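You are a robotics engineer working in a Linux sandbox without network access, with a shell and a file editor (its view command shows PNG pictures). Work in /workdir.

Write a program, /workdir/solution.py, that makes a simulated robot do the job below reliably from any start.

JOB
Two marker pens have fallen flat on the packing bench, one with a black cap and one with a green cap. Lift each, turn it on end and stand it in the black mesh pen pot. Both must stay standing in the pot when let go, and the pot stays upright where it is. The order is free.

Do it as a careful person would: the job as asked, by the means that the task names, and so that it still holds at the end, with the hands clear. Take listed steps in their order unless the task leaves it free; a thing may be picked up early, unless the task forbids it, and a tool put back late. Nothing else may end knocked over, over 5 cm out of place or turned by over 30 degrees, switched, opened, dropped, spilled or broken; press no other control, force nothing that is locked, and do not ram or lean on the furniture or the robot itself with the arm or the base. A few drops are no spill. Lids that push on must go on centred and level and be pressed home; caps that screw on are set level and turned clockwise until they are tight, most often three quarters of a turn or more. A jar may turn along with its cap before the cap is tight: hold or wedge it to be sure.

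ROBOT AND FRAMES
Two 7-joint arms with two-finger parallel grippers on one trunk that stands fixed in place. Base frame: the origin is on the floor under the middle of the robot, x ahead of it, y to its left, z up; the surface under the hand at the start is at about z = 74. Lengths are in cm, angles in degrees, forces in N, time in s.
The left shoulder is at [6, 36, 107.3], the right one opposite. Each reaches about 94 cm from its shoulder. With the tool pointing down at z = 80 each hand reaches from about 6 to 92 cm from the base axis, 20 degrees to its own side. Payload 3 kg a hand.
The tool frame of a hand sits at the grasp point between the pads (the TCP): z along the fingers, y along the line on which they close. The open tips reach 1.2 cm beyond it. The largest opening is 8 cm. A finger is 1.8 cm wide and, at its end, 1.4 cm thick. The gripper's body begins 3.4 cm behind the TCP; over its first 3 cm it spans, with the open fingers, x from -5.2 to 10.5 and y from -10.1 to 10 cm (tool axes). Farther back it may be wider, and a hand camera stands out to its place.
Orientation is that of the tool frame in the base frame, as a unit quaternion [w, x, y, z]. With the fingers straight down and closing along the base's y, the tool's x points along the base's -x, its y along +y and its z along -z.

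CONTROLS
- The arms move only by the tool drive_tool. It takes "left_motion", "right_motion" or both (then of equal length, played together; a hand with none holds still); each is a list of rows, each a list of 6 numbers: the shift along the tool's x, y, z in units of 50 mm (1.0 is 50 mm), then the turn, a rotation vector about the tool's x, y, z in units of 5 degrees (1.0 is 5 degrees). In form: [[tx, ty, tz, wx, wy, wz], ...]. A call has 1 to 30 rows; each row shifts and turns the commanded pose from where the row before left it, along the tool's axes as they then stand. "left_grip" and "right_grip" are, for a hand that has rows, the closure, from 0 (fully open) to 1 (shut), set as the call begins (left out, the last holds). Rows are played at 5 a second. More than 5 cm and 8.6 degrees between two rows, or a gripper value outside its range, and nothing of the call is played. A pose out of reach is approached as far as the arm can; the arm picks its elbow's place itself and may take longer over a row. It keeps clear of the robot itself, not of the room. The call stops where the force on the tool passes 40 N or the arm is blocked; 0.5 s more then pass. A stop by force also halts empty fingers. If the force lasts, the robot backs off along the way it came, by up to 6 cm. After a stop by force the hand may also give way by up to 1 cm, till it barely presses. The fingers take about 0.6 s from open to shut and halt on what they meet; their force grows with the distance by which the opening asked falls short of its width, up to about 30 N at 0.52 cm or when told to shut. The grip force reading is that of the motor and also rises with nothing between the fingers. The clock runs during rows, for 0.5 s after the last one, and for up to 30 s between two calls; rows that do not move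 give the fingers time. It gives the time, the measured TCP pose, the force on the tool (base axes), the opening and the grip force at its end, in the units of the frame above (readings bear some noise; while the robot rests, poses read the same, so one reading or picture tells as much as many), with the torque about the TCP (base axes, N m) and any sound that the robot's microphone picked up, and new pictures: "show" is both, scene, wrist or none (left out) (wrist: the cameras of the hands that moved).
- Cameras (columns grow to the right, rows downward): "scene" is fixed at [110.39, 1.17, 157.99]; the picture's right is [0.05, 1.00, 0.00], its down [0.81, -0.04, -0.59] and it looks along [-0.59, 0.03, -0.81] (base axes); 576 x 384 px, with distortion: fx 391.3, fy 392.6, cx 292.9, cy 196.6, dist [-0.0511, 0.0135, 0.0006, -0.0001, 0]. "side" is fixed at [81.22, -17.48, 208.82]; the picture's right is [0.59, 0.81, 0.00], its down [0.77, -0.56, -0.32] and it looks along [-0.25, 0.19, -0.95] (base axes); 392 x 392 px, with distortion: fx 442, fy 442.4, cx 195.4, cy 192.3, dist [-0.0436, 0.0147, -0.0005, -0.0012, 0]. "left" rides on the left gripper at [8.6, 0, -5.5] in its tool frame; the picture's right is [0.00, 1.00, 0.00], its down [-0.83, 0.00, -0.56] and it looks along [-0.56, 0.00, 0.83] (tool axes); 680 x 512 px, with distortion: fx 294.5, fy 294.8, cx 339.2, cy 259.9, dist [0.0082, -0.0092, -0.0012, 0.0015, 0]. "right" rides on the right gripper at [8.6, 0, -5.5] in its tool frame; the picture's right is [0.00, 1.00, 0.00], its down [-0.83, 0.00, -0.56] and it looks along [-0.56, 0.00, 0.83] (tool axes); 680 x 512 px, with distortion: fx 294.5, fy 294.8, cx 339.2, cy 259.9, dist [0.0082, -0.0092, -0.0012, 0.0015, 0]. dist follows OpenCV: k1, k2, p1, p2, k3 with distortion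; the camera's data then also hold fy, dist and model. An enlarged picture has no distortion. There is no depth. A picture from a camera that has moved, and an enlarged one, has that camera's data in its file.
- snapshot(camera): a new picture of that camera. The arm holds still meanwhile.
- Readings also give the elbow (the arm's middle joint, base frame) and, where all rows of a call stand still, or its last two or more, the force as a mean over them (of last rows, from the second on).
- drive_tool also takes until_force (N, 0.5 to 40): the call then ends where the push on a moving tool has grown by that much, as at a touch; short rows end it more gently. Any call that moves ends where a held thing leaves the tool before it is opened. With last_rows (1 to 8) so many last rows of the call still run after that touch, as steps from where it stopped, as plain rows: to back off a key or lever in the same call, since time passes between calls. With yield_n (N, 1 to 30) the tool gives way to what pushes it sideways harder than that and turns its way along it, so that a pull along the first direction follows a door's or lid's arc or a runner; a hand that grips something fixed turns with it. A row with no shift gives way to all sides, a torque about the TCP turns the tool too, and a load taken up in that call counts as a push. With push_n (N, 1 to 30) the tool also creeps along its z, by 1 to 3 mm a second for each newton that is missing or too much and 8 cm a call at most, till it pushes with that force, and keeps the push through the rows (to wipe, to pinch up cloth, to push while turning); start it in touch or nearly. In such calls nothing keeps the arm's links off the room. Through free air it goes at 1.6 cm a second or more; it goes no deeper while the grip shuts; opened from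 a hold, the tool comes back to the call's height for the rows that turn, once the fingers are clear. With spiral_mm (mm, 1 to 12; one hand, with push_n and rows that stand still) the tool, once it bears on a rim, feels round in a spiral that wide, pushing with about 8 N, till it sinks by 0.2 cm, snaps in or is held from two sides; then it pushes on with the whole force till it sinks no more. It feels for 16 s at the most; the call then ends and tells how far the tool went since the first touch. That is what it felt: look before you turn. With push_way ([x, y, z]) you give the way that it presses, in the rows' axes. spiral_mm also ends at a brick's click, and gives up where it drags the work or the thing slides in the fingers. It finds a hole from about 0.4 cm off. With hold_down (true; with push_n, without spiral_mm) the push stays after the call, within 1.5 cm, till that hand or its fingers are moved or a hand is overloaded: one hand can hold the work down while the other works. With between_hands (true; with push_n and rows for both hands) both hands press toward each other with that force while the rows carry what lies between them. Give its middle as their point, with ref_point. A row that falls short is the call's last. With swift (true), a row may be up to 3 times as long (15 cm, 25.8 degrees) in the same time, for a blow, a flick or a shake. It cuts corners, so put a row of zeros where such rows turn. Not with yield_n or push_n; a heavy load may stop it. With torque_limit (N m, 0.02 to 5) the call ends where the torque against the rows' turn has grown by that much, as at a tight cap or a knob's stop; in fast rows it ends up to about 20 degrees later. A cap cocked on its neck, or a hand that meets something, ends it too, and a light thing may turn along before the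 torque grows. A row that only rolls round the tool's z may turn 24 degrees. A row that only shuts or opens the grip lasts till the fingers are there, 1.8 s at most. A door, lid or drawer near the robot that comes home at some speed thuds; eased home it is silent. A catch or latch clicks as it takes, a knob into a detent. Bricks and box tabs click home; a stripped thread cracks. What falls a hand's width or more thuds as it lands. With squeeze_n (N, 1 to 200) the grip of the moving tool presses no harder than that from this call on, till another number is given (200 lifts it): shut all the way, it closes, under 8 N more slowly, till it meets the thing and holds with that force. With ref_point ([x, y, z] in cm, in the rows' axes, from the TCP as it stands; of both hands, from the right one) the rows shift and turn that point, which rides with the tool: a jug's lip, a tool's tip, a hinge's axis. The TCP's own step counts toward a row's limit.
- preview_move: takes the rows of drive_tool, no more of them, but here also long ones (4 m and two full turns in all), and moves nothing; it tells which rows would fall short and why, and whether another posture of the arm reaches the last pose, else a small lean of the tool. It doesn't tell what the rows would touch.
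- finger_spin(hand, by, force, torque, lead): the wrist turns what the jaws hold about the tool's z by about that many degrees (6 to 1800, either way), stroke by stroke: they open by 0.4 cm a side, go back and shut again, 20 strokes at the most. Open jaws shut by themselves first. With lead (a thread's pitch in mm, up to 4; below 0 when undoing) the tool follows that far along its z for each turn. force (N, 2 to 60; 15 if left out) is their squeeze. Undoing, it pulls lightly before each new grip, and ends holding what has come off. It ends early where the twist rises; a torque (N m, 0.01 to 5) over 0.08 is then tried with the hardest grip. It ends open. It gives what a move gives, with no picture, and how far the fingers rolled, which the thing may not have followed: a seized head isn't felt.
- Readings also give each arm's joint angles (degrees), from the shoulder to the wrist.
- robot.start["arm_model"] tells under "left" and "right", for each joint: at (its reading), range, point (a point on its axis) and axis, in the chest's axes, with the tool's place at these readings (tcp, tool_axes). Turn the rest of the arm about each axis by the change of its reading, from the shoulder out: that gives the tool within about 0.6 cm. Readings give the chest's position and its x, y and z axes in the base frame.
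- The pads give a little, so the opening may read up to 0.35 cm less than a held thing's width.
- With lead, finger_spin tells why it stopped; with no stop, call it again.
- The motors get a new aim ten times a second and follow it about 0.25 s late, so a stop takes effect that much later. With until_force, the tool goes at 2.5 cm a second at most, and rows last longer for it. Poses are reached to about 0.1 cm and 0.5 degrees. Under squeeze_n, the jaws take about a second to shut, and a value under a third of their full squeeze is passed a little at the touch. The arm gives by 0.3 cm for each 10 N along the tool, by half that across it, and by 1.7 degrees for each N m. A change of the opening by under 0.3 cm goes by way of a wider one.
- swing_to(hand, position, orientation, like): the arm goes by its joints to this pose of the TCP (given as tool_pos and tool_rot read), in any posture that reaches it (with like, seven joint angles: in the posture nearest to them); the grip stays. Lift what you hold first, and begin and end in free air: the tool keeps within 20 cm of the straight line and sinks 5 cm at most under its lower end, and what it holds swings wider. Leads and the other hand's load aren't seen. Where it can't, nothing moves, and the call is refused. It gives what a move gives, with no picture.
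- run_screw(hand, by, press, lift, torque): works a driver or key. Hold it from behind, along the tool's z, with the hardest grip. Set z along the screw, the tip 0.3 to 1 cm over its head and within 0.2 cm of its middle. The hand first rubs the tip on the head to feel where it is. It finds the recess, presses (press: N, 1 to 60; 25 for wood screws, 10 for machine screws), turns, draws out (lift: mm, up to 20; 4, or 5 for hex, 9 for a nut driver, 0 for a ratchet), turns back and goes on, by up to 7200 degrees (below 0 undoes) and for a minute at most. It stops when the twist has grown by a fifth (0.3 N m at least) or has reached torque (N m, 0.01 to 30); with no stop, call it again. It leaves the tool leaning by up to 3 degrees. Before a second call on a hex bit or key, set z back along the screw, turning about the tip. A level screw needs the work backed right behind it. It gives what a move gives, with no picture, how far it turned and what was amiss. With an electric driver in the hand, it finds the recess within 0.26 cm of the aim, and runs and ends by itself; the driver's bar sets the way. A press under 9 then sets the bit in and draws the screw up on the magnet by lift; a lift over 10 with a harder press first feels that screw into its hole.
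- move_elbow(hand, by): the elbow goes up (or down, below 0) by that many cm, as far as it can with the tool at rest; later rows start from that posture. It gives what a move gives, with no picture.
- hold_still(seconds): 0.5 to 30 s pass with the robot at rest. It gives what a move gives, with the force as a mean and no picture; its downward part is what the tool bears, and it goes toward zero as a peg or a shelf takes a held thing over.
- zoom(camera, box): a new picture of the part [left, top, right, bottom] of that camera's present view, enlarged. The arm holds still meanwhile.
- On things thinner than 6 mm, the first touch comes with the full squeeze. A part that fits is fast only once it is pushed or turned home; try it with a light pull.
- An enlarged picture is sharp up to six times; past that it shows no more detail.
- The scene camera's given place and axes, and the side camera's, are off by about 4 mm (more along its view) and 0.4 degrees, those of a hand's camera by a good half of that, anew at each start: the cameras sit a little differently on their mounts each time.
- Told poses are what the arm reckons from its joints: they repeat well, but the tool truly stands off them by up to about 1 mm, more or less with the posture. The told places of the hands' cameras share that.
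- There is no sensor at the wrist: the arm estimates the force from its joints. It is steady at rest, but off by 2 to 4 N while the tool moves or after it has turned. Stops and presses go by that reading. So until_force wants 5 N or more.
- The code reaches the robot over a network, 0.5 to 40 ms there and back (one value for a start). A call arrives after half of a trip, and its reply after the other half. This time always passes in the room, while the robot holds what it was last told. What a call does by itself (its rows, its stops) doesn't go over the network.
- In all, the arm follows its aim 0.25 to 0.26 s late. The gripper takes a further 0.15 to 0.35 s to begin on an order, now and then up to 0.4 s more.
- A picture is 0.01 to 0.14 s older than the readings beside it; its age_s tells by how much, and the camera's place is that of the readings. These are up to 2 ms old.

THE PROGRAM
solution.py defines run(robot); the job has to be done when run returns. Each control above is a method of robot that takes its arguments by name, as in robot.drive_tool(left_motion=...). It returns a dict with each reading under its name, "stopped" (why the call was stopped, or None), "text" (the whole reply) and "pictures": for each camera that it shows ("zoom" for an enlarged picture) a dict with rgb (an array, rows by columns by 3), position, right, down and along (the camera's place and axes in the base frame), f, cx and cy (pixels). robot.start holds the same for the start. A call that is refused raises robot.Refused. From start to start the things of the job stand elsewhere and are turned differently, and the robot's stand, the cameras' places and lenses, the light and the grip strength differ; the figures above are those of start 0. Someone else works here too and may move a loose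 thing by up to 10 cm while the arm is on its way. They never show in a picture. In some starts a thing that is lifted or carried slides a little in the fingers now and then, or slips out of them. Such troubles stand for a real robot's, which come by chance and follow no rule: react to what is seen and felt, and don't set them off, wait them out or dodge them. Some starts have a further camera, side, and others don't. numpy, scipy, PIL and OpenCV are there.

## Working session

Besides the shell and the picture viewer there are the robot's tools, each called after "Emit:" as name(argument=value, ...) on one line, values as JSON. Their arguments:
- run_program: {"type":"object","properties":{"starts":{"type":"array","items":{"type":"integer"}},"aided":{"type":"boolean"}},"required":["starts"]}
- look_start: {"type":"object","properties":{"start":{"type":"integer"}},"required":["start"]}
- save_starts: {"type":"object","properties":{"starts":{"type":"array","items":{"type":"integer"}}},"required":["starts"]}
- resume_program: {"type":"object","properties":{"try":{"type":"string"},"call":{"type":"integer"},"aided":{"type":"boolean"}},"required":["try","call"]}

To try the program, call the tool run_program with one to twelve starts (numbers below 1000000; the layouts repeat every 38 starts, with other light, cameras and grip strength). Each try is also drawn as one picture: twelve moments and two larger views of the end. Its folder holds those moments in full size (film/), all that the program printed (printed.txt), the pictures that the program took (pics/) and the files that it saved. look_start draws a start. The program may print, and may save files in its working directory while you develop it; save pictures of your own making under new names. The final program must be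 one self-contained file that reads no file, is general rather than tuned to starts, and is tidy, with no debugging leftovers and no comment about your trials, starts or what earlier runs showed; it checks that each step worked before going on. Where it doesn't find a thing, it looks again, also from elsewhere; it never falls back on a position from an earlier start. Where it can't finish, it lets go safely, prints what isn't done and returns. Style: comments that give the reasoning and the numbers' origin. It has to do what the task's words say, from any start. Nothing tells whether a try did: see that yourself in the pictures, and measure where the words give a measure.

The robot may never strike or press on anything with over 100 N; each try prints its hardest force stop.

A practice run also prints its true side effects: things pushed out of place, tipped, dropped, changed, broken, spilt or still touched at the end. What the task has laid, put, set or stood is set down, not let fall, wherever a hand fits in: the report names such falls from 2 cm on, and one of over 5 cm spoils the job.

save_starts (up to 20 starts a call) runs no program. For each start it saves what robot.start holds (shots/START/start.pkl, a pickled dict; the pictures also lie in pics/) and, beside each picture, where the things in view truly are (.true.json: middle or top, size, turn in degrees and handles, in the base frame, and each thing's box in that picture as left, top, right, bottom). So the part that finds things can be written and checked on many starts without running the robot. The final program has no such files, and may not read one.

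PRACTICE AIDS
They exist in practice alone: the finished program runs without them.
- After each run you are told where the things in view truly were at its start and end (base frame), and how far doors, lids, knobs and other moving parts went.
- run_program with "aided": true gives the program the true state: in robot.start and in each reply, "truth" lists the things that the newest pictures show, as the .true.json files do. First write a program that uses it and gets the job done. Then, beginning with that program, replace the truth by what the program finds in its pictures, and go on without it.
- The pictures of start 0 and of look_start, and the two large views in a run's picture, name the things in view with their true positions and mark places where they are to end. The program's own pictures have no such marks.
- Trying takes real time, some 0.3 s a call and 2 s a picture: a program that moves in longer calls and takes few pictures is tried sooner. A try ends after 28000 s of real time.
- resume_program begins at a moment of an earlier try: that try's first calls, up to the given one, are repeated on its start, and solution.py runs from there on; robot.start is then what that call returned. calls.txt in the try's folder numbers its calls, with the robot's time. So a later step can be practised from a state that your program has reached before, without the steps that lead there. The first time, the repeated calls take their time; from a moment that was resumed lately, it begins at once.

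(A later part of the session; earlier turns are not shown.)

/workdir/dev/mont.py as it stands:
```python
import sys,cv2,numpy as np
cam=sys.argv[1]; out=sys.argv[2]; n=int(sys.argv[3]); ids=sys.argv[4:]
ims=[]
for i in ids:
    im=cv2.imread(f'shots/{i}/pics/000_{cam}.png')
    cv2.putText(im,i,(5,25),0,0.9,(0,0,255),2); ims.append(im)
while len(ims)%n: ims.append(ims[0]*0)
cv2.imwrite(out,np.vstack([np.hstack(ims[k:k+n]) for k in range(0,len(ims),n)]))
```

View /workdir/dev/m1.png

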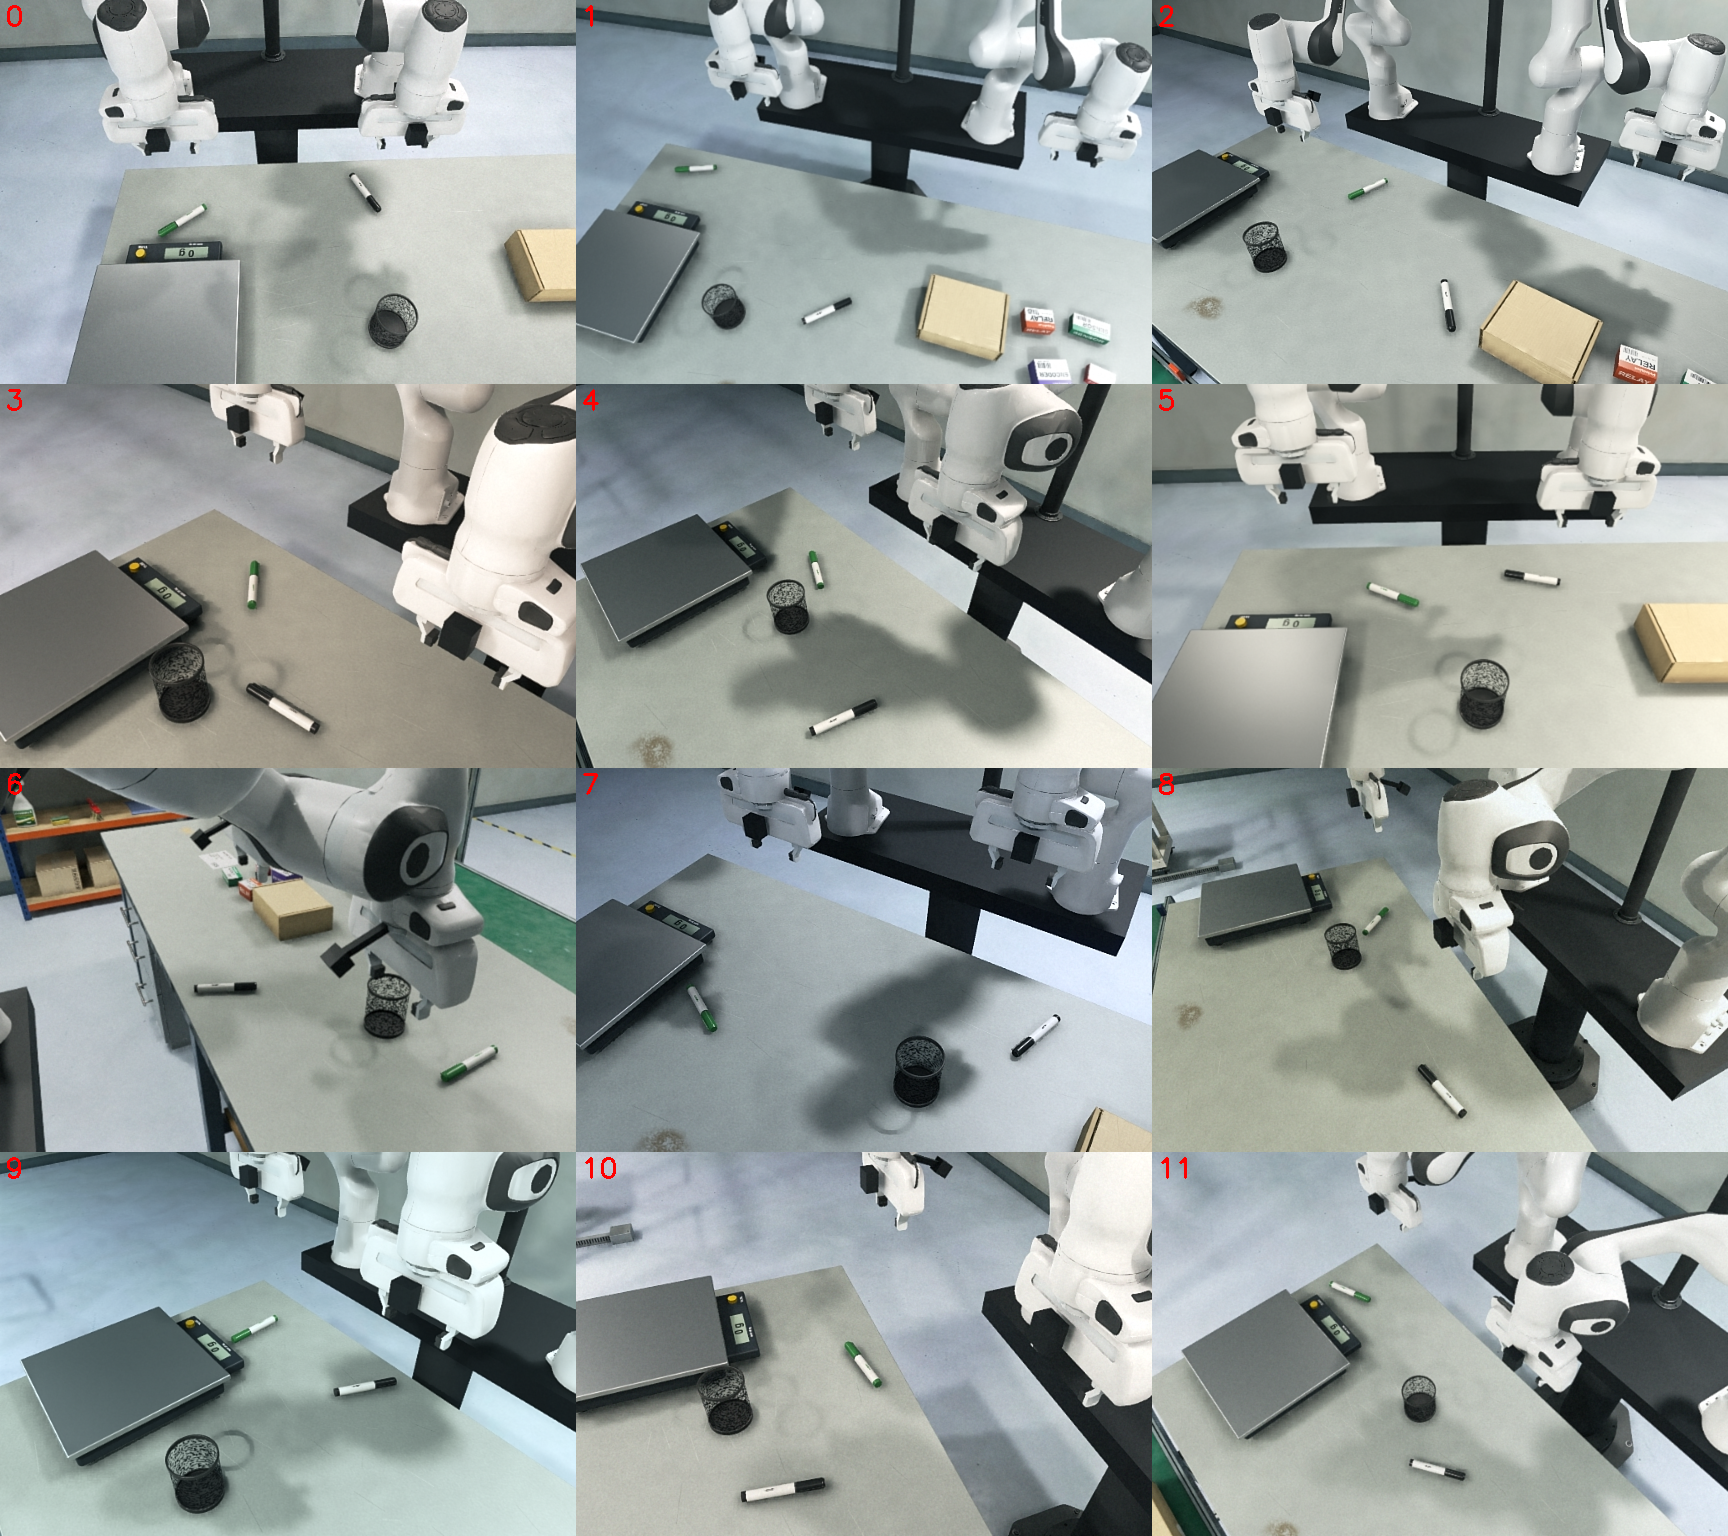

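View /workdir/dev/m2.png

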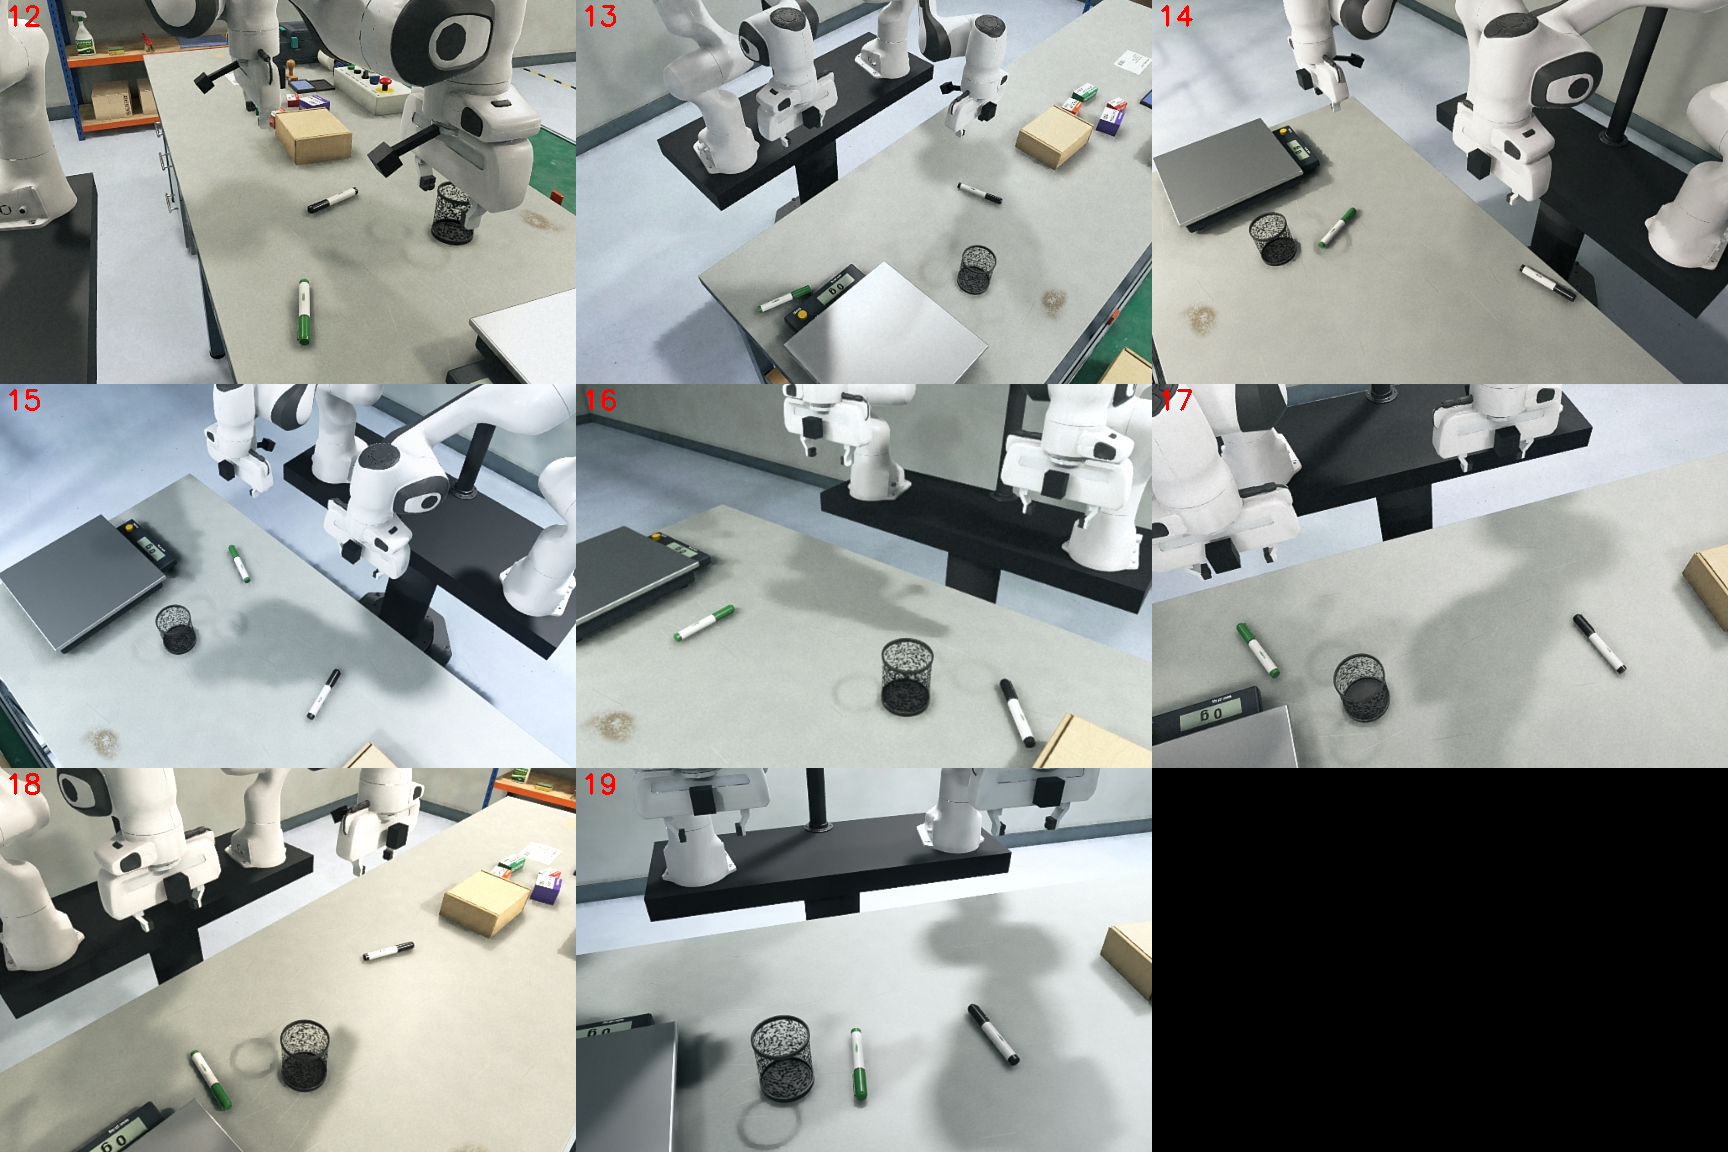

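```bash
cd /workdir; cat shots/1/pics/000_scene.true.json; echo; cat shots/10/pics/000_left.true.json; python3 dev/mont.py right dev/m1.png 3 $(seq 1 9); python3 dev/mont.py side dev/m2.png 5 $(seq 0 19)
```

```text
{"time_s": 0.0, "things": [{"name": "marker pen", "centre": [84.5, 2.1, 74.9], "size": [13.5, 2.0, 1.8], "yaw": 131.0, "tilt": 0, "foot_top_z": [74.0, 75.8], "box": [225, 297, 276, 325]}, {"name": "pot of pens", "top": [91.7, -22.2, 74.4], "size": [5.5, 5.5], "yaw": 68.0}, {"name": "marker pen", "centre": [49.6, -55.7, 74.9], "size": [13.5, 2.0, 1.8], "yaw": -70.0, "tilt": 0, "foot_top_z": [74.0, 75.8], "box": [99, 164, 141, 172]}, {"name": "relay box", "centre": [74.0, 54.1, 76.0], "size": [7.0, 5.0, 4.0], "yaw": -82.0, "tilt": 0, "foot_top_z": [74.0, 78.0], "box": [444, 307, 479, 335]}, {"name": "sensor box", "centre": [72.5, 67.1, 75.5], "size": [9.0, 4.5, 3.0], "yaw": -96.0, "tilt": 0, "foot_top_z": [74.0, 77.0], "box": [492, 312, 535, 345]}, {"name": "small box lid", "centre": [75.9, 35.7, 79.5], "handles": [[70.5, 35.9, 77.1]], "moves": "turns", "axis": [0.03, 1.0, 0.0], "pivot": [85.3, 35.3, 80.7], "now": -0.0, "shut_open": [0.0, 125.0], "box": [346, 274, 432, 352]}]}
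{"time_s": 0.0, "things": [{"name": "marker pen", "centre": [74.6, -10.8, 74.9], "size": [13.5, 2.0, 1.8], "yaw": 172.0, "tilt": 0, "foot_top_z": [74.0, 75.8], "box": [252, 310, 264, 366]}, {"name": "pot of pens", "top": [80.7, -29.7, 74.4], "size": [5.5, 5.5], "yaw": 90.0}, {"name": "marker pen", "centre": [53.0, -34.7, 74.9], "size": [13.5, 2.0, 1.8], "yaw": -81.0, "tilt": 0, "foot_top_z": [74.0, 75.8], "box": [22, 225, 117, 251]}]}
```

View /workdir/dev/m1.png

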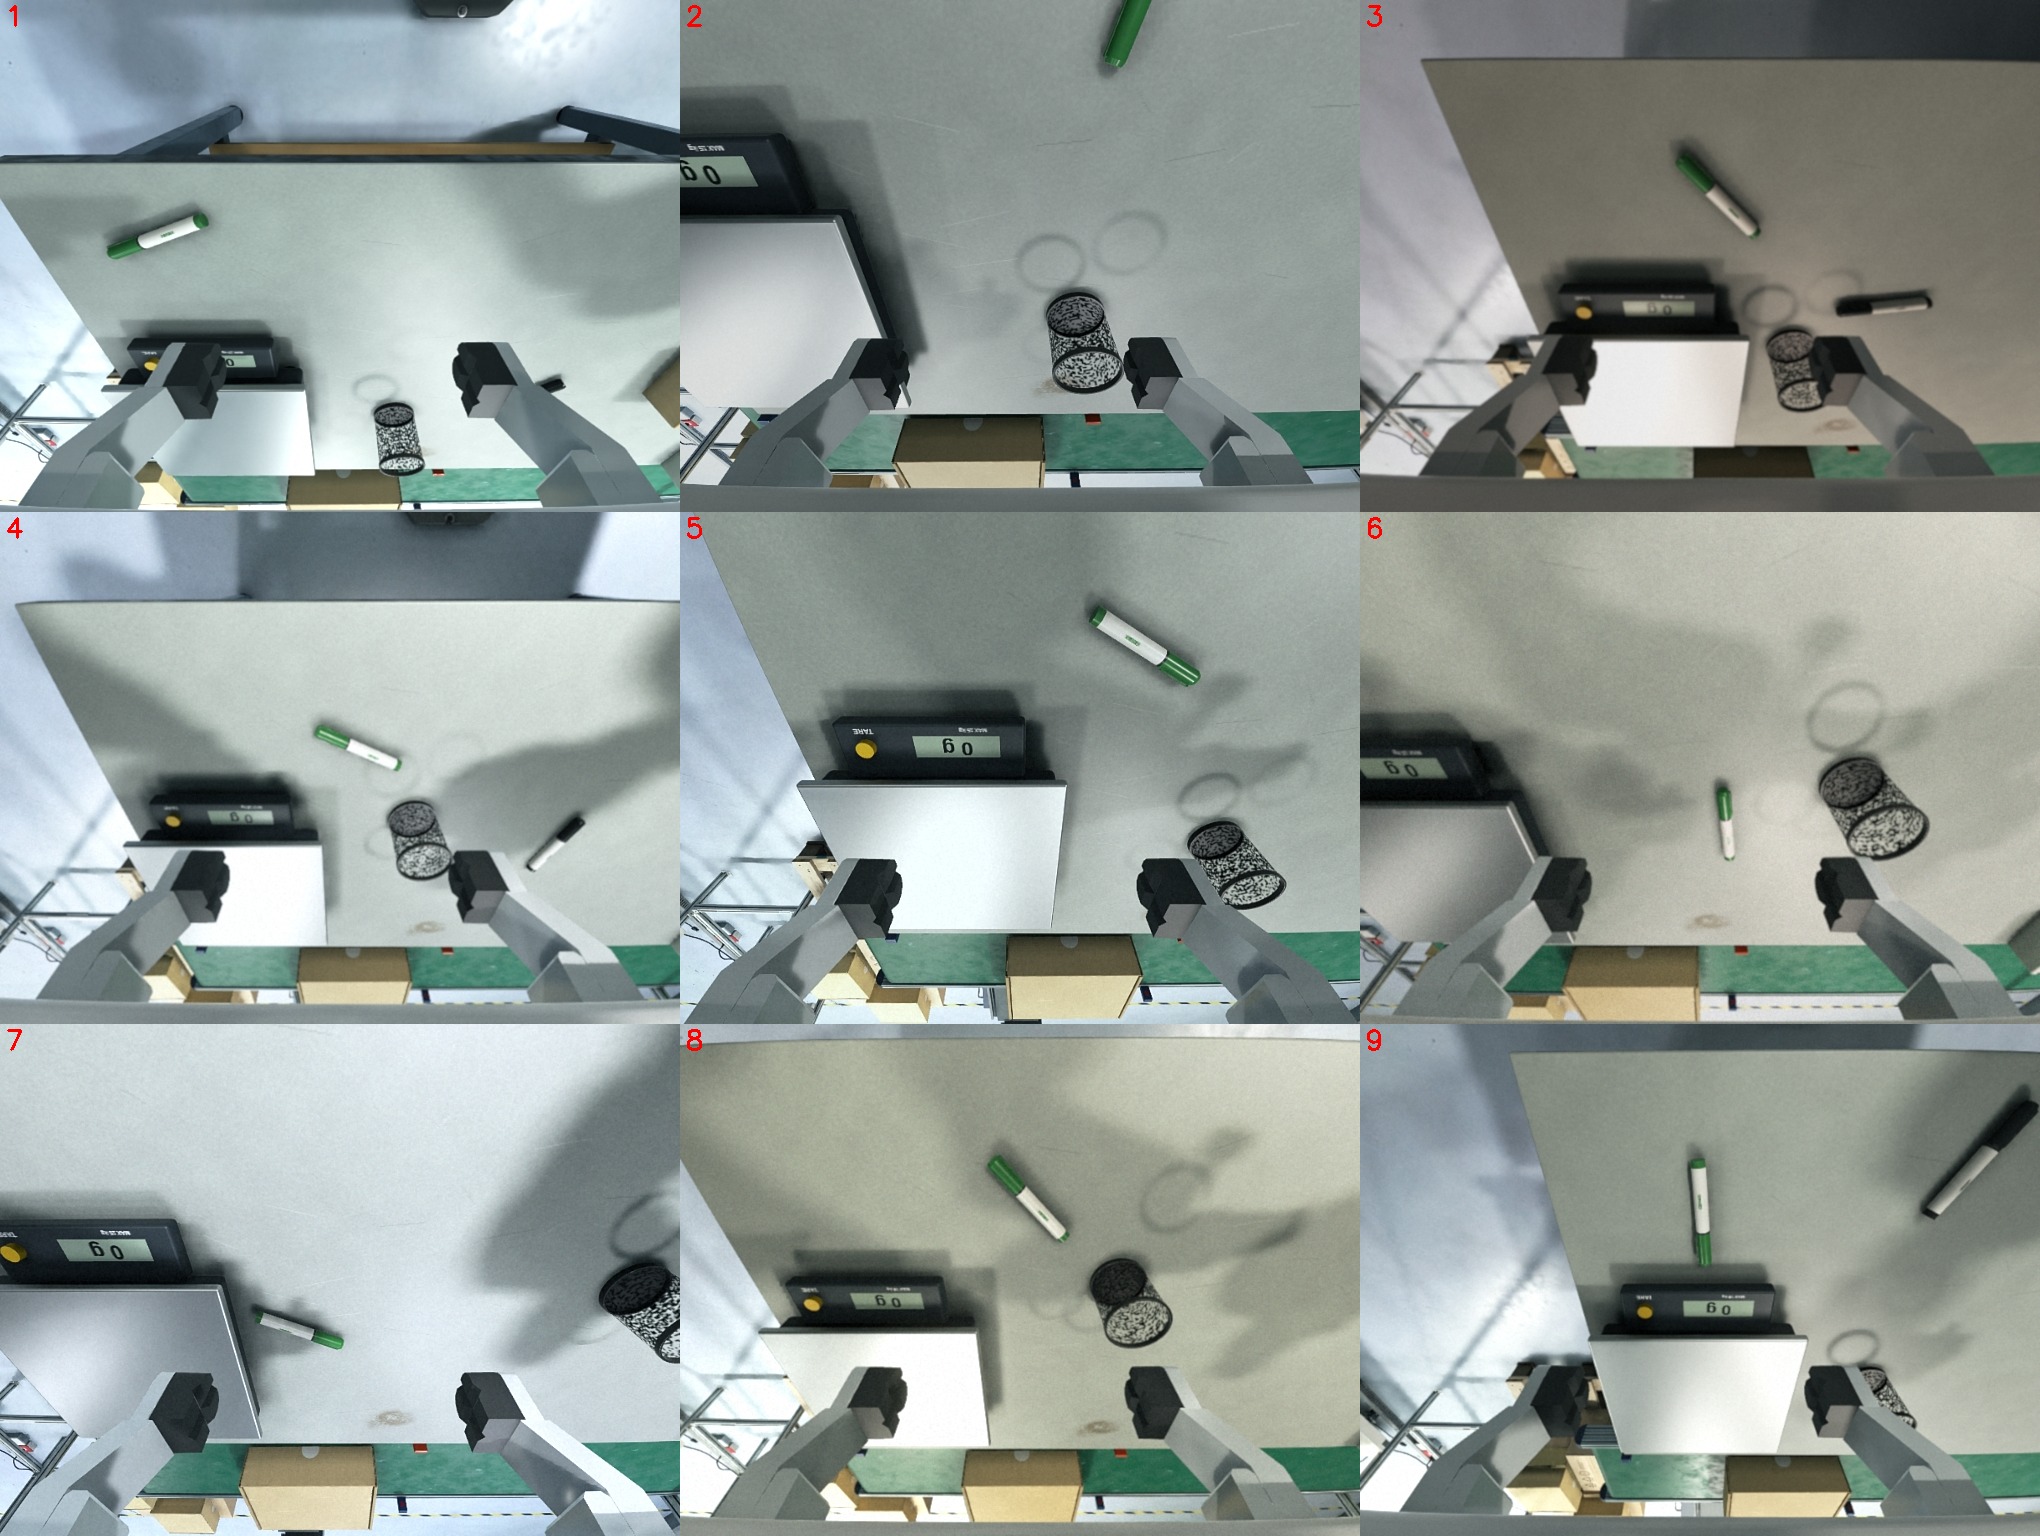

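View /workdir/dev/m2.png

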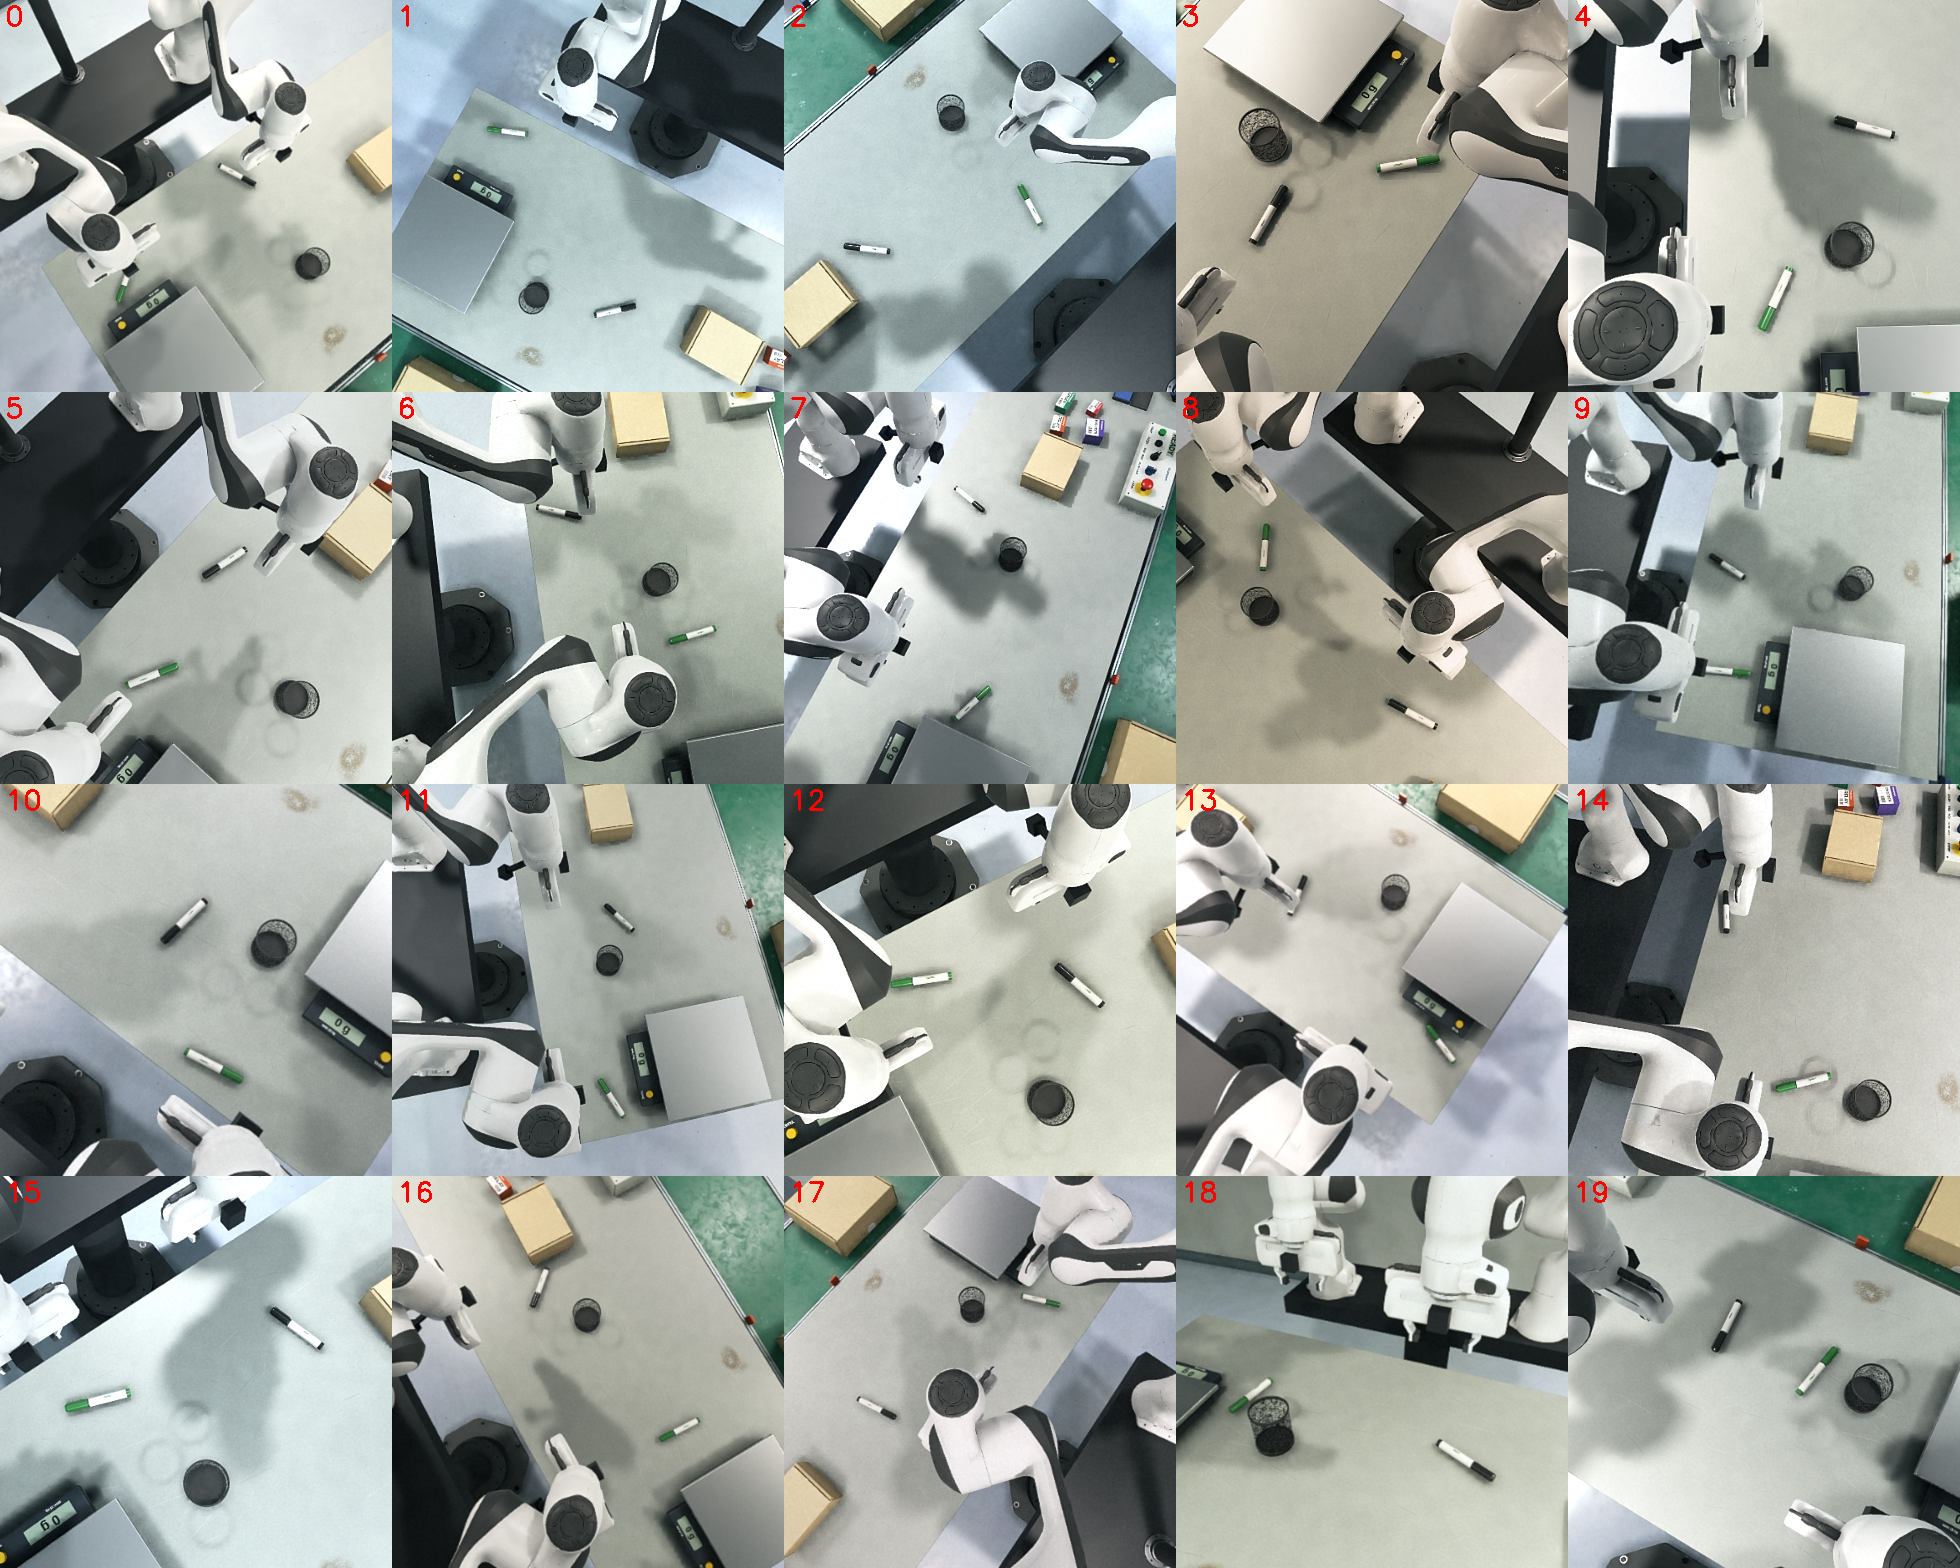

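```bash
cd /workdir; cat > dev/mounts.py <<'E'
import pickle,numpy as np
from scipy.spatial.transform import Rotation as Ro
np.set_printoptions(precision=2,suppress=True,linewidth=200)
for i in range(20):
    s=pickle.load(open(f'shots/{i}/start.pkl','rb'))
    for h in('left','right'):
        q=s[h+'_tool_rot'];R=Ro.from_quat(q[1:]+q[:1]).as_matrix();p=np.array(s[h+'_tool_pos']);c=s['pictures'][h]
        print(i,h,q,R.T@(c['position']-p),R.T@c['along'],R.T@c['right'],c['cx'],c['cy'],c['dist'],s[h+'_joint angles'] if h=='left' else '')
E
python3 dev/mounts.py
cat > solution.py <<'E'
import numpy as np, pickle
from scipy.spatial.transform import Rotation as Ro
def quat(R):
    q=Ro.from_matrix(R).as_quat(); return [q[3],q[0],q[1],q[2]]
def proj(c,P):
    d=np.array(P)-c['position']; z=d@c['along']
    return np.array([c['cx']+c['f']*(d@c['right'])/z, c['cy']+c['f']*(d@c['down'])/z]),z
def run(robot):
    s=robot.start
    print([a for a in dir(robot) if not a.startswith('_')])
    c=s['pictures']['scene']
    out=[]
    P=np.array([68,5,105.])
    v=P-c['position']; v/=np.linalg.norm(v)
    r=np.cross(v,[0,0,1]); r/=np.linalg.norm(r); dn=np.cross(v,r)
    for name,R in [('side',np.c_[np.cross(v,dn),v,dn]),('side2',np.c_[np.cross(v,-r),v,-r]),('side3',np.c_[np.cross(-v,-r),-v,-r]),('back',np.c_[v,np.cross(-r,v),-r]),('front',np.c_[-v,np.cross(-r,-v),-r]),('tip',np.c_[dn,np.cross(-v,dn),-v])]:
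        try:
            a=robot.swing_to(hand='left',position=list(P),orientation=quat(R))
        except robot.Refused as e:
            print(name,'refused',e); continue
        print(name,a['text'])
        u,z=proj(c,P-R[:,2]*9)
        w=c['f']*20/z
        b=robot.zoom(camera='scene',box=[int(u[0]-w),max(0,int(u[1]-w)),int(u[0]+w),int(u[1]+w)])
        print(b['text'],{k:(v_ if k!='rgb' else v_.shape) for k,v_ in b['pictures']['zoom'].items()}, list(b))
        out.append((name,a,b))
    pickle.dump(out,open('hand.pkl','wb'))
    a=robot.preview_move(left_motion=[[0,0,10,0,0,0],[0,0,0,0,10,0]])
    print(a)
    a=robot.preview_move(right_motion=[[0,0,1,0,0,0],[0,0,0,0,10,0]])
    print(a)
    a=robot.preview_move(right_motion=[[0,0,0,0,0,20],[0,0,0,0,0,20]])
    print(a)
    b=robot.zoom(camera='right',box=[140,320,260,440])
    b=robot.zoom(camera='right',box=[240,80,380,200])
    b=robot.zoom(camera='scene',box=[355,280,435,360])
    b=robot.snapshot(camera='scene'); print(b['text'],list(b))
E
```

```text
0 left [0.0, 0.001, 1.0, 0.0] [ 8.6  -0.03 -5.5 ] [-0.56 -0.    0.83] [0. 1. 0.] 339.2 259.9 [ 0.01 -0.01 -0.    0.    0.  ] [6.3, -4.2, 4.4, 135.5, 0.4, 48.6, 10.3]
0 right [0.001, 0.0, 1.0, 0.0] [ 8.55  0.   -5.46] [-0.56 -0.    0.83] [-0.  1.  0.] 339.2 259.9 [ 0.01 -0.01 -0.    0.    0.  ] 
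1 left [0.0, 0.0, 1.0, 0.0] [ 8.55  0.05 -5.49] [-0.56  0.    0.83] [-0.  1. -0.] 339.2 259.9 [ 0.01 -0.01 -0.    0.    0.  ] [-22.8, -20.3, -1.6, 144.4, -0.6, 55.9, -23.9]
1 right [-0.001, 0.0, 1.0, 0.0] [ 8.57 -0.01 -5.43] [-0.56  0.    0.83] [ 0.  1. -0.] 339.2 259.9 [ 0.01 -0.01 -0.    0.    0.  ] 
2 left [0.0, 0.0, 1.0, 0.0] [ 8.58  0.02 -5.49] [-0.56 -0.    0.83] [-0.  1.  0.] 339.2 259.9 [ 0.01 -0.01 -0.    0.    0.  ] [-49.6, -15.8, 1.0, 148.4, 0.4, 47.4, -48.9]
2 right [-0.001, 0.0, 1.0, 0.0] [ 8.55 -0.02 -5.43] [-0.56 -0.    0.83] [-0.  1.  0.] 339.2 259.9 [ 0.01 -0.01 -0.    0.    0.  ] 
3 left [0.0, 0.0, 1.0, 0.0] [ 8.6  -0.02 -5.47] [-0.56  0.    0.83] [ 0.  1. -0.] 339.2 259.9 [ 0.01 -0.01 -0.    0.    0.  ] [25.1, 24.8, 4.6, 100.0, -2.3, 55.3, 30.6]
3 right [0.001, 0.0, 1.0, 0.0] [ 8.53  0.03 -5.48] [-0.56 -0.    0.83] [-0.  1.  0.] 339.2 259.9 [ 0.01 -0.01 -0.    0.    0.  ] 
4 left [0.001, 0.0, 1.0, -0.001] [ 8.53 -0.03 -5.48] [-0.56 -0.    0.83] [0. 1. 0.] 339.2 259.9 [ 0.01 -0.01 -0.    0.    0.  ] [28.8, -2.6, 5.3, 131.6, 0.3, 51.0, 33.9]
4 right [0.0, -0.003, 1.0, 0.0] [ 8.57  0.   -5.46] [-0.56 -0.    0.83] [0. 1. 0.] 339.2 259.9 [ 0.01 -0.01 -0.    0.    0.  ] 
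5 left [0.0, 0.001, 1.0, 0.0] [ 8.56  0.04 -5.5 ] [-0.56 -0.    0.83] [-0.  1.  0.] 339.2 259.9 [ 0.01 -0.01 -0.    0.    0.  ] [11.9, 9.4, 6.8, 120.4, -1.4, 50.3, 19.4]
5 right [0.0, 0.0, 1.0, 0.0] [ 8.64  0.02 -5.44] [-0.56 -0.    0.83] [-0.  1.  0.] 339.2 259.9 [ 0.01 -0.01 -0.    0.    0.  ] 
6 left [0.0, 0.0, 1.0, 0.0] [ 8.57  0.03 -5.48] [-0.56  0.    0.83] [ 0.  1. -0.] 339.2 259.9 [ 0.01 -0.01 -0.    0.    0.  ] [4.9, 6.7, 5.0, 117.6, -0.7, 55.7, 10.2]
6 right [0.0, 0.0, 1.0, 0.0] [ 8.57  0.   -5.43] [-0.56  0.    0.83] [-0.  1. -0.] 339.2 259.9 [ 0.01 -0.01 -0.    0.    0.  ] 
7 left [0.001, 0.0, 1.0, 0.0] [ 8.57  0.02 -5.49] [-0.56 -0.    0.83] [0. 1. 0.] 339.2 259.9 [ 0.01 -0.01 -0.    0.    0.  ] [3.6, -15.9, 5.9, 139.1, 1.9, 56.6, 8.3]
7 right [0.0, 0.0, 1.0, 0.0] [ 8.55 -0.01 -5.44] [-0.56 -0.    0.83] [-0.  1.  0.] 339.2 259.9 [ 0.01 -0.01 -0.    0.    0.  ] 
8 left [0.0, 0.001, 1.0, 0.0] [ 8.55 -0.03 -5.53] [-0.56  0.    0.83] [0. 1. 0.] 339.2 259.9 [ 0.01 -0.01 -0.    0.    0.  ] [14.5, -3.4, 5.5, 135.1, 0.4, 48.3, 19.6]
8 right [0.0, 0.0, 1.0, 0.0] [ 8.57  0.03 -5.46] [-0.56 -0.    0.83] [-0.  1.  0.] 339.2 259.9 [ 0.01 -0.01 -0.    0.    0.  ] 
9 left [0.0, 0.0, 1.0, 0.0] [ 8.6  -0.01 -5.5 ] [-0.56  0.    0.83] [ 0.  1. -0.] 339.2 259.9 [ 0.01 -0.01 -0.    0.    0.  ] [11.4, -2.9, 5.7, 129.6, 0.4, 53.4, 16.9]
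9 right [0.0, 0.0, 1.0, 0.0] [ 8.54  0.01 -5.46] [-0.56  0.    0.83] [ 0.  1. -0.] 339.2 259.9 [ 0.01 -0.01 -0.    0.    0.  ] 
10 left [0.0, 0.0, 1.0, 0.0] [ 8.57  0.01 -5.49] [-0.56 -0.    0.83] [0. 1. 0.] 339.2 259.9 [ 0.01 -0.01 -0.    0.    0.  ] [34.9, -11.8, 7.4, 134.1, 1.8, 57.6, 41.2]
10 right [0.0, -0.001, 1.0, 0.0] [ 8.57  0.01 -5.46] [-0.56 -0.    0.83] [0. 1. 0.] 339.2 259.9 [ 0.01 -0.01 -0.    0.    0.  ] 
11 left [0.0, -0.001, 1.0, -0.001] [ 8.53  0.01 -5.51] [-0.56  0.    0.83] [ 0.  1. -0.] 339.2 259.9 [ 0.01 -0.01 -0.    0.    0.  ] [35.1, 5.1, 6.7, 116.1, -0.7, 58.8, 42.3]
11 right [0.0, 0.0, 1.0, 0.0] [ 8.57  0.02 -5.47] [-0.56  0.    0.83] [0. 1. 0.] 339.2 259.9 [ 0.01 -0.01 -0.    0.    0.  ] 
12 left [0.001, 0.001, 1.0, 0.0] [ 8.5   0.02 -5.52] [-0.56  0.    0.83] [ 0.  1. -0.] 339.2 259.9 [ 0.01 -0.01 -0.    0.    0.  ] [19.4, -2.1, 5.6, 136.7, 0.2, 45.3, 24.8]
12 right [0.001, 0.001, 1.0, 0.0] [ 8.57 -0.02 -5.45] [-0.56  0.    0.83] [0. 1. 0.] 339.2 259.9 [ 0.01 -0.01 -0.    0.    0.  ] 
13 left [0.0, 0.0, 1.0, 0.0] [ 8.52  0.04 -5.5 ] [-0.56  0.    0.83] [ 0.  1. -0.] 339.2 259.9 [ 0.01 -0.01 -0.    0.    0.  ] [25.0, 24.0, 4.3, 99.0, -2.0, 57.0, 30.0]
13 right [0.0, 0.0, 1.0, 0.0] [ 8.6   0.   -5.44] [-0.56  0.    0.83] [-0.  1. -0.] 339.2 259.9 [ 0.01 -0.01 -0.    0.    0.  ] 
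14 left [0.001, 0.0, 1.0, 0.0] [ 8.53 -0.02 -5.52] [-0.56 -0.    0.83] [-0.  1.  0.] 339.2 259.9 [ 0.01 -0.01 -0.    0.    0.  ] [21.5, -6.5, 5.1, 131.9, 0.7, 54.5, 26.1]
14 right [0.0, 0.0, 1.0, 0.0] [ 8.58  0.   -5.46] [-0.56 -0.    0.83] [0. 1. 0.] 339.2 259.9 [ 0.01 -0.01 -0.    0.    0.  ] 
15 left [0.0, 0.0, 1.0, 0.0] [ 8.56  0.05 -5.49] [-0.56  0.    0.83] [-0.  1. -0.] 339.2 259.9 [ 0.01 -0.01 -0.    0.    0.  ] [24.8, -1.1, 9.2, 132.9, 0.2, 48.2, 33.9]
15 right [0.0, 0.0, 1.0, 0.0] [ 8.58  0.01 -5.44] [-0.56  0.    0.83] [ 0.  1. -0.] 339.2 259.9 [ 0.01 -0.01 -0.    0.    0.  ] 
16 left [0.0, 0.0, 1.0, 0.0] [ 8.6   0.02 -5.49] [-0.56  0.    0.83] [-0.  1. -0.] 339.2 259.9 [ 0.01 -0.01 -0.    0.    0.  ] [1.6, -16.2, 0.2, 146.4, 0.1, 49.8, 1.8]
16 right [0.001, 0.001, 1.0, 0.001] [ 8.52 -0.02 -5.47] [-0.56  0.    0.83] [0. 1. 0.] 339.2 259.9 [ 0.01 -0.01 -0.    0.    0.  ] 
17 left [0.0, 0.0, 1.0, 0.0] [ 8.57 -0.02 -5.51] [-0.56 -0.    0.83] [0. 1. 0.] 339.2 259.9 [ 0.01 -0.01 -0.    0.    0.  ] [28.0, -0.1, 8.7, 126.7, 0.0, 53.4, 36.6]
17 right [0.0, 0.0, 1.0, 0.0] [ 8.58  0.   -5.43] [-0.56  0.    0.83] [0. 1. 0.] 339.2 259.9 [ 0.01 -0.01 -0.    0.    0.  ] 
18 left [0.0, 0.001, 1.0, 0.0] [ 8.55 -0.03 -5.47] [-0.56  0.    0.83] [ 0.  1. -0.] 339.2 259.9 [ 0.01 -0.01 -0.    0.    0.  ] [15.4, 14.3, 4.7, 109.4, -1.4, 56.4, 20.6]
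18 right [0.0, 0.0, 1.0, 0.0] [ 8.54  0.   -5.47] [-0.56  0.    0.83] [0. 1. 0.] 339.2 259.9 [ 0.01 -0.01 -0.    0.    0.  ] 
19 left [0.0, 0.001, 1.0, 0.0] [ 8.56  0.03 -5.51] [-0.56 -0.    0.83] [0. 1. 0.] 339.2 259.9 [ 0.01 -0.01 -0.    0.    0.  ] [12.1, 14.5, 4.1, 103.6, -1.2, 61.9, 16.6]
19 right [0.0, 0.0, 1.0, 0.0] [ 8.6  -0.03 -5.46] [-0.56 -0.    0.83] [0. 1. 0.] 339.2 259.9 [ 0.01 -0.01 -0.    0.    0.  ] 
```

Emit:
run_program(starts=[0], aided=true)

```text
start 0: the program ran to its end; ended at 23 s after 18 calls; force stops 0; side effects: none; picture: runs/002_start0/film.png
truly, at the start (base frame, cm): marker pen middle [48.2, 23.3, 74.9], turned 24.0 degrees; pot of pens top [84.4, 22.7, 74.4], turned -172.0 degrees; marker pen middle [54.7, -24.2, 74.9], turned -53.0 degrees; tare button middle [65.5, -32.0, 77.7], slid to -0.0 (shut 0.0, open 0.3); parcel scale middle [81.7, -24.5, 77.0], turned -90.0 degrees; pen pot middle [84.4, 22.7, 78.9], turned -172.0 degrees
truly, at the end (base frame, cm): marker pen middle [48.2, 23.3, 74.9], turned 24.0 degrees; pot of pens top [84.4, 22.7, 74.4], turned -172.0 degrees; marker pen middle [54.7, -24.2, 74.9], turned -53.0 degrees; tare button middle [65.5, -32.0, 77.7], slid to -0.0 (shut 0.0, open 0.3); pen pot middle [84.4, 22.7, 78.9], turned -172.0 degrees; parcel scale middle [81.7, -24.5, 77.0], turned -90.0 degrees
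truly, parts that move: tare button slides from 0 (shut) to 3 (open) mm: -0 at the start, -0 to -0 on the way, -0 at the end
': [0.0, 0.0, -1.0], 'now': -0.0, 'shut_open': [0.0, 0.3]}, {'name': 'pen pot', 'centre': [84.4, 22.7, 78.9], 'size': [8.0, 8.0, 9.8], 'yaw': -172.0, 'tilt': 0, 'foot_top_z': [74.0, 83.8]}, {'name': 'parcel scale', 'centre': [81.7, -24.5, 77.0], 'size': [32.0, 38.5, 6.0], 'yaw': -90.0, 'tilt': 0, 'foot_top_z': [74.0, 80.0]}], 'pictures': {}}
{'stopped': None, 'text': 'every row is in reach', 'every row is in reach': '', 'truth': [{'name': 'marker pen', 'centre': [48.2, 23.3, 74.9], 'size': [13.5, 2.0, 1.8], 'yaw': 24.0, 'tilt': 0, 'foot_top_z': [74.0, 75.8]}, {'name': 'pot of pens', 'top': [84.4, 22.7, 74.4], 'size': [5.5, 5.5], 'yaw': -172.0}, {'name': 'marker pen', 'centre': [54.7, -24.2, 74.9], 'size': [13.5, 2.0, 1.8], 'yaw': -53.0, 'tilt': 0, 'foot_top_z': [74.0, 75.8]}, {'name': 'tare button', 'centre': [65.5, -32.0, 77.7], 'handles': [[65.5, -32.0, 78.1]], 'moves': 'slides', 'axis': [0.0, 0.0, -1.0], 'now': -0.0, 'shut_open': [0.0, 0.3]}, {'name': 'pen pot', 'centre': [84.4, 22.7, 78.9], 'size': [8.0, 8.0, 9.8], 'yaw': -172.0, 'tilt': 0, 'foot_top_z': [74.0, 83.8]}, {'name': 'parcel scale', 'centre': [81.7, -24.5, 77.0], 'size': [32.0, 38.5, 6.0], 'yaw': -90.0, 'tilt': 0, 'foot_top_z': [74.0, 80.0]}], 'pictures': {}}
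{'stopped': None, 'text': 'right hand would fall short: row 2 (row 2: joint 2, 7 at its end (1 is at the shoulder); short by 0.1 cm and 50.0 degrees; another posture of the arm reaches the last pose)', 'right hand would fall short': 'row 2 (row 2: joint 2, 7 at its end (1 is at the shoulder); short by 0.1 cm and 50.0 degrees; another posture of the arm reaches the last pose)', 'truth': [{'name': 'marker pen', 'centre': [48.2, 23.3, 74.9], 'size': [13.5, 2.0, 1.8], 'yaw': 24.0, 'tilt': 0, 'foot_top_z': [74.0, 75.8]}, {'name': 'pot of pens', 'top': [84.4, 22.7, 74.4], 'size': [5.5, 5.5], 'yaw': -172.0}, {'name': 'marker pen', 'centre': [54.7, -24.2, 74.9], 'size': [13.5, 2.0, 1.8], 'yaw': -53.0, 'tilt': 0, 'foot_top_z': [74.0, 75.8]}, {'name': 'tare button', 'centre': [65.5, -32.0, 77.7], 'handles': [[65.5, -32.0, 78.1]], 'moves': 'slides', 'axis': [0.0, 0.0, -1.0], 'now': -0.0, 'shut_open': [0.0, 0.3]}, {'name': 'pen pot', 'centre': [84.4, 22.7, 78.9], 'size': [8.0, 8.0, 9.8], 'yaw': -172.0, 'tilt': 0, 'foot_top_z': [74.0, 83.8]}, {'name': 'parcel scale', 'centre': [81.7, -24.5, 77.0], 'size': [32.0, 38.5, 6.0], 'yaw': -90.0, 'tilt': 0, 'foot_top_z': [74.0, 80.0]}], 'pictures': {}}
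taken ['stopped', 'text', 'taken', 'truth', 'pictures']
```

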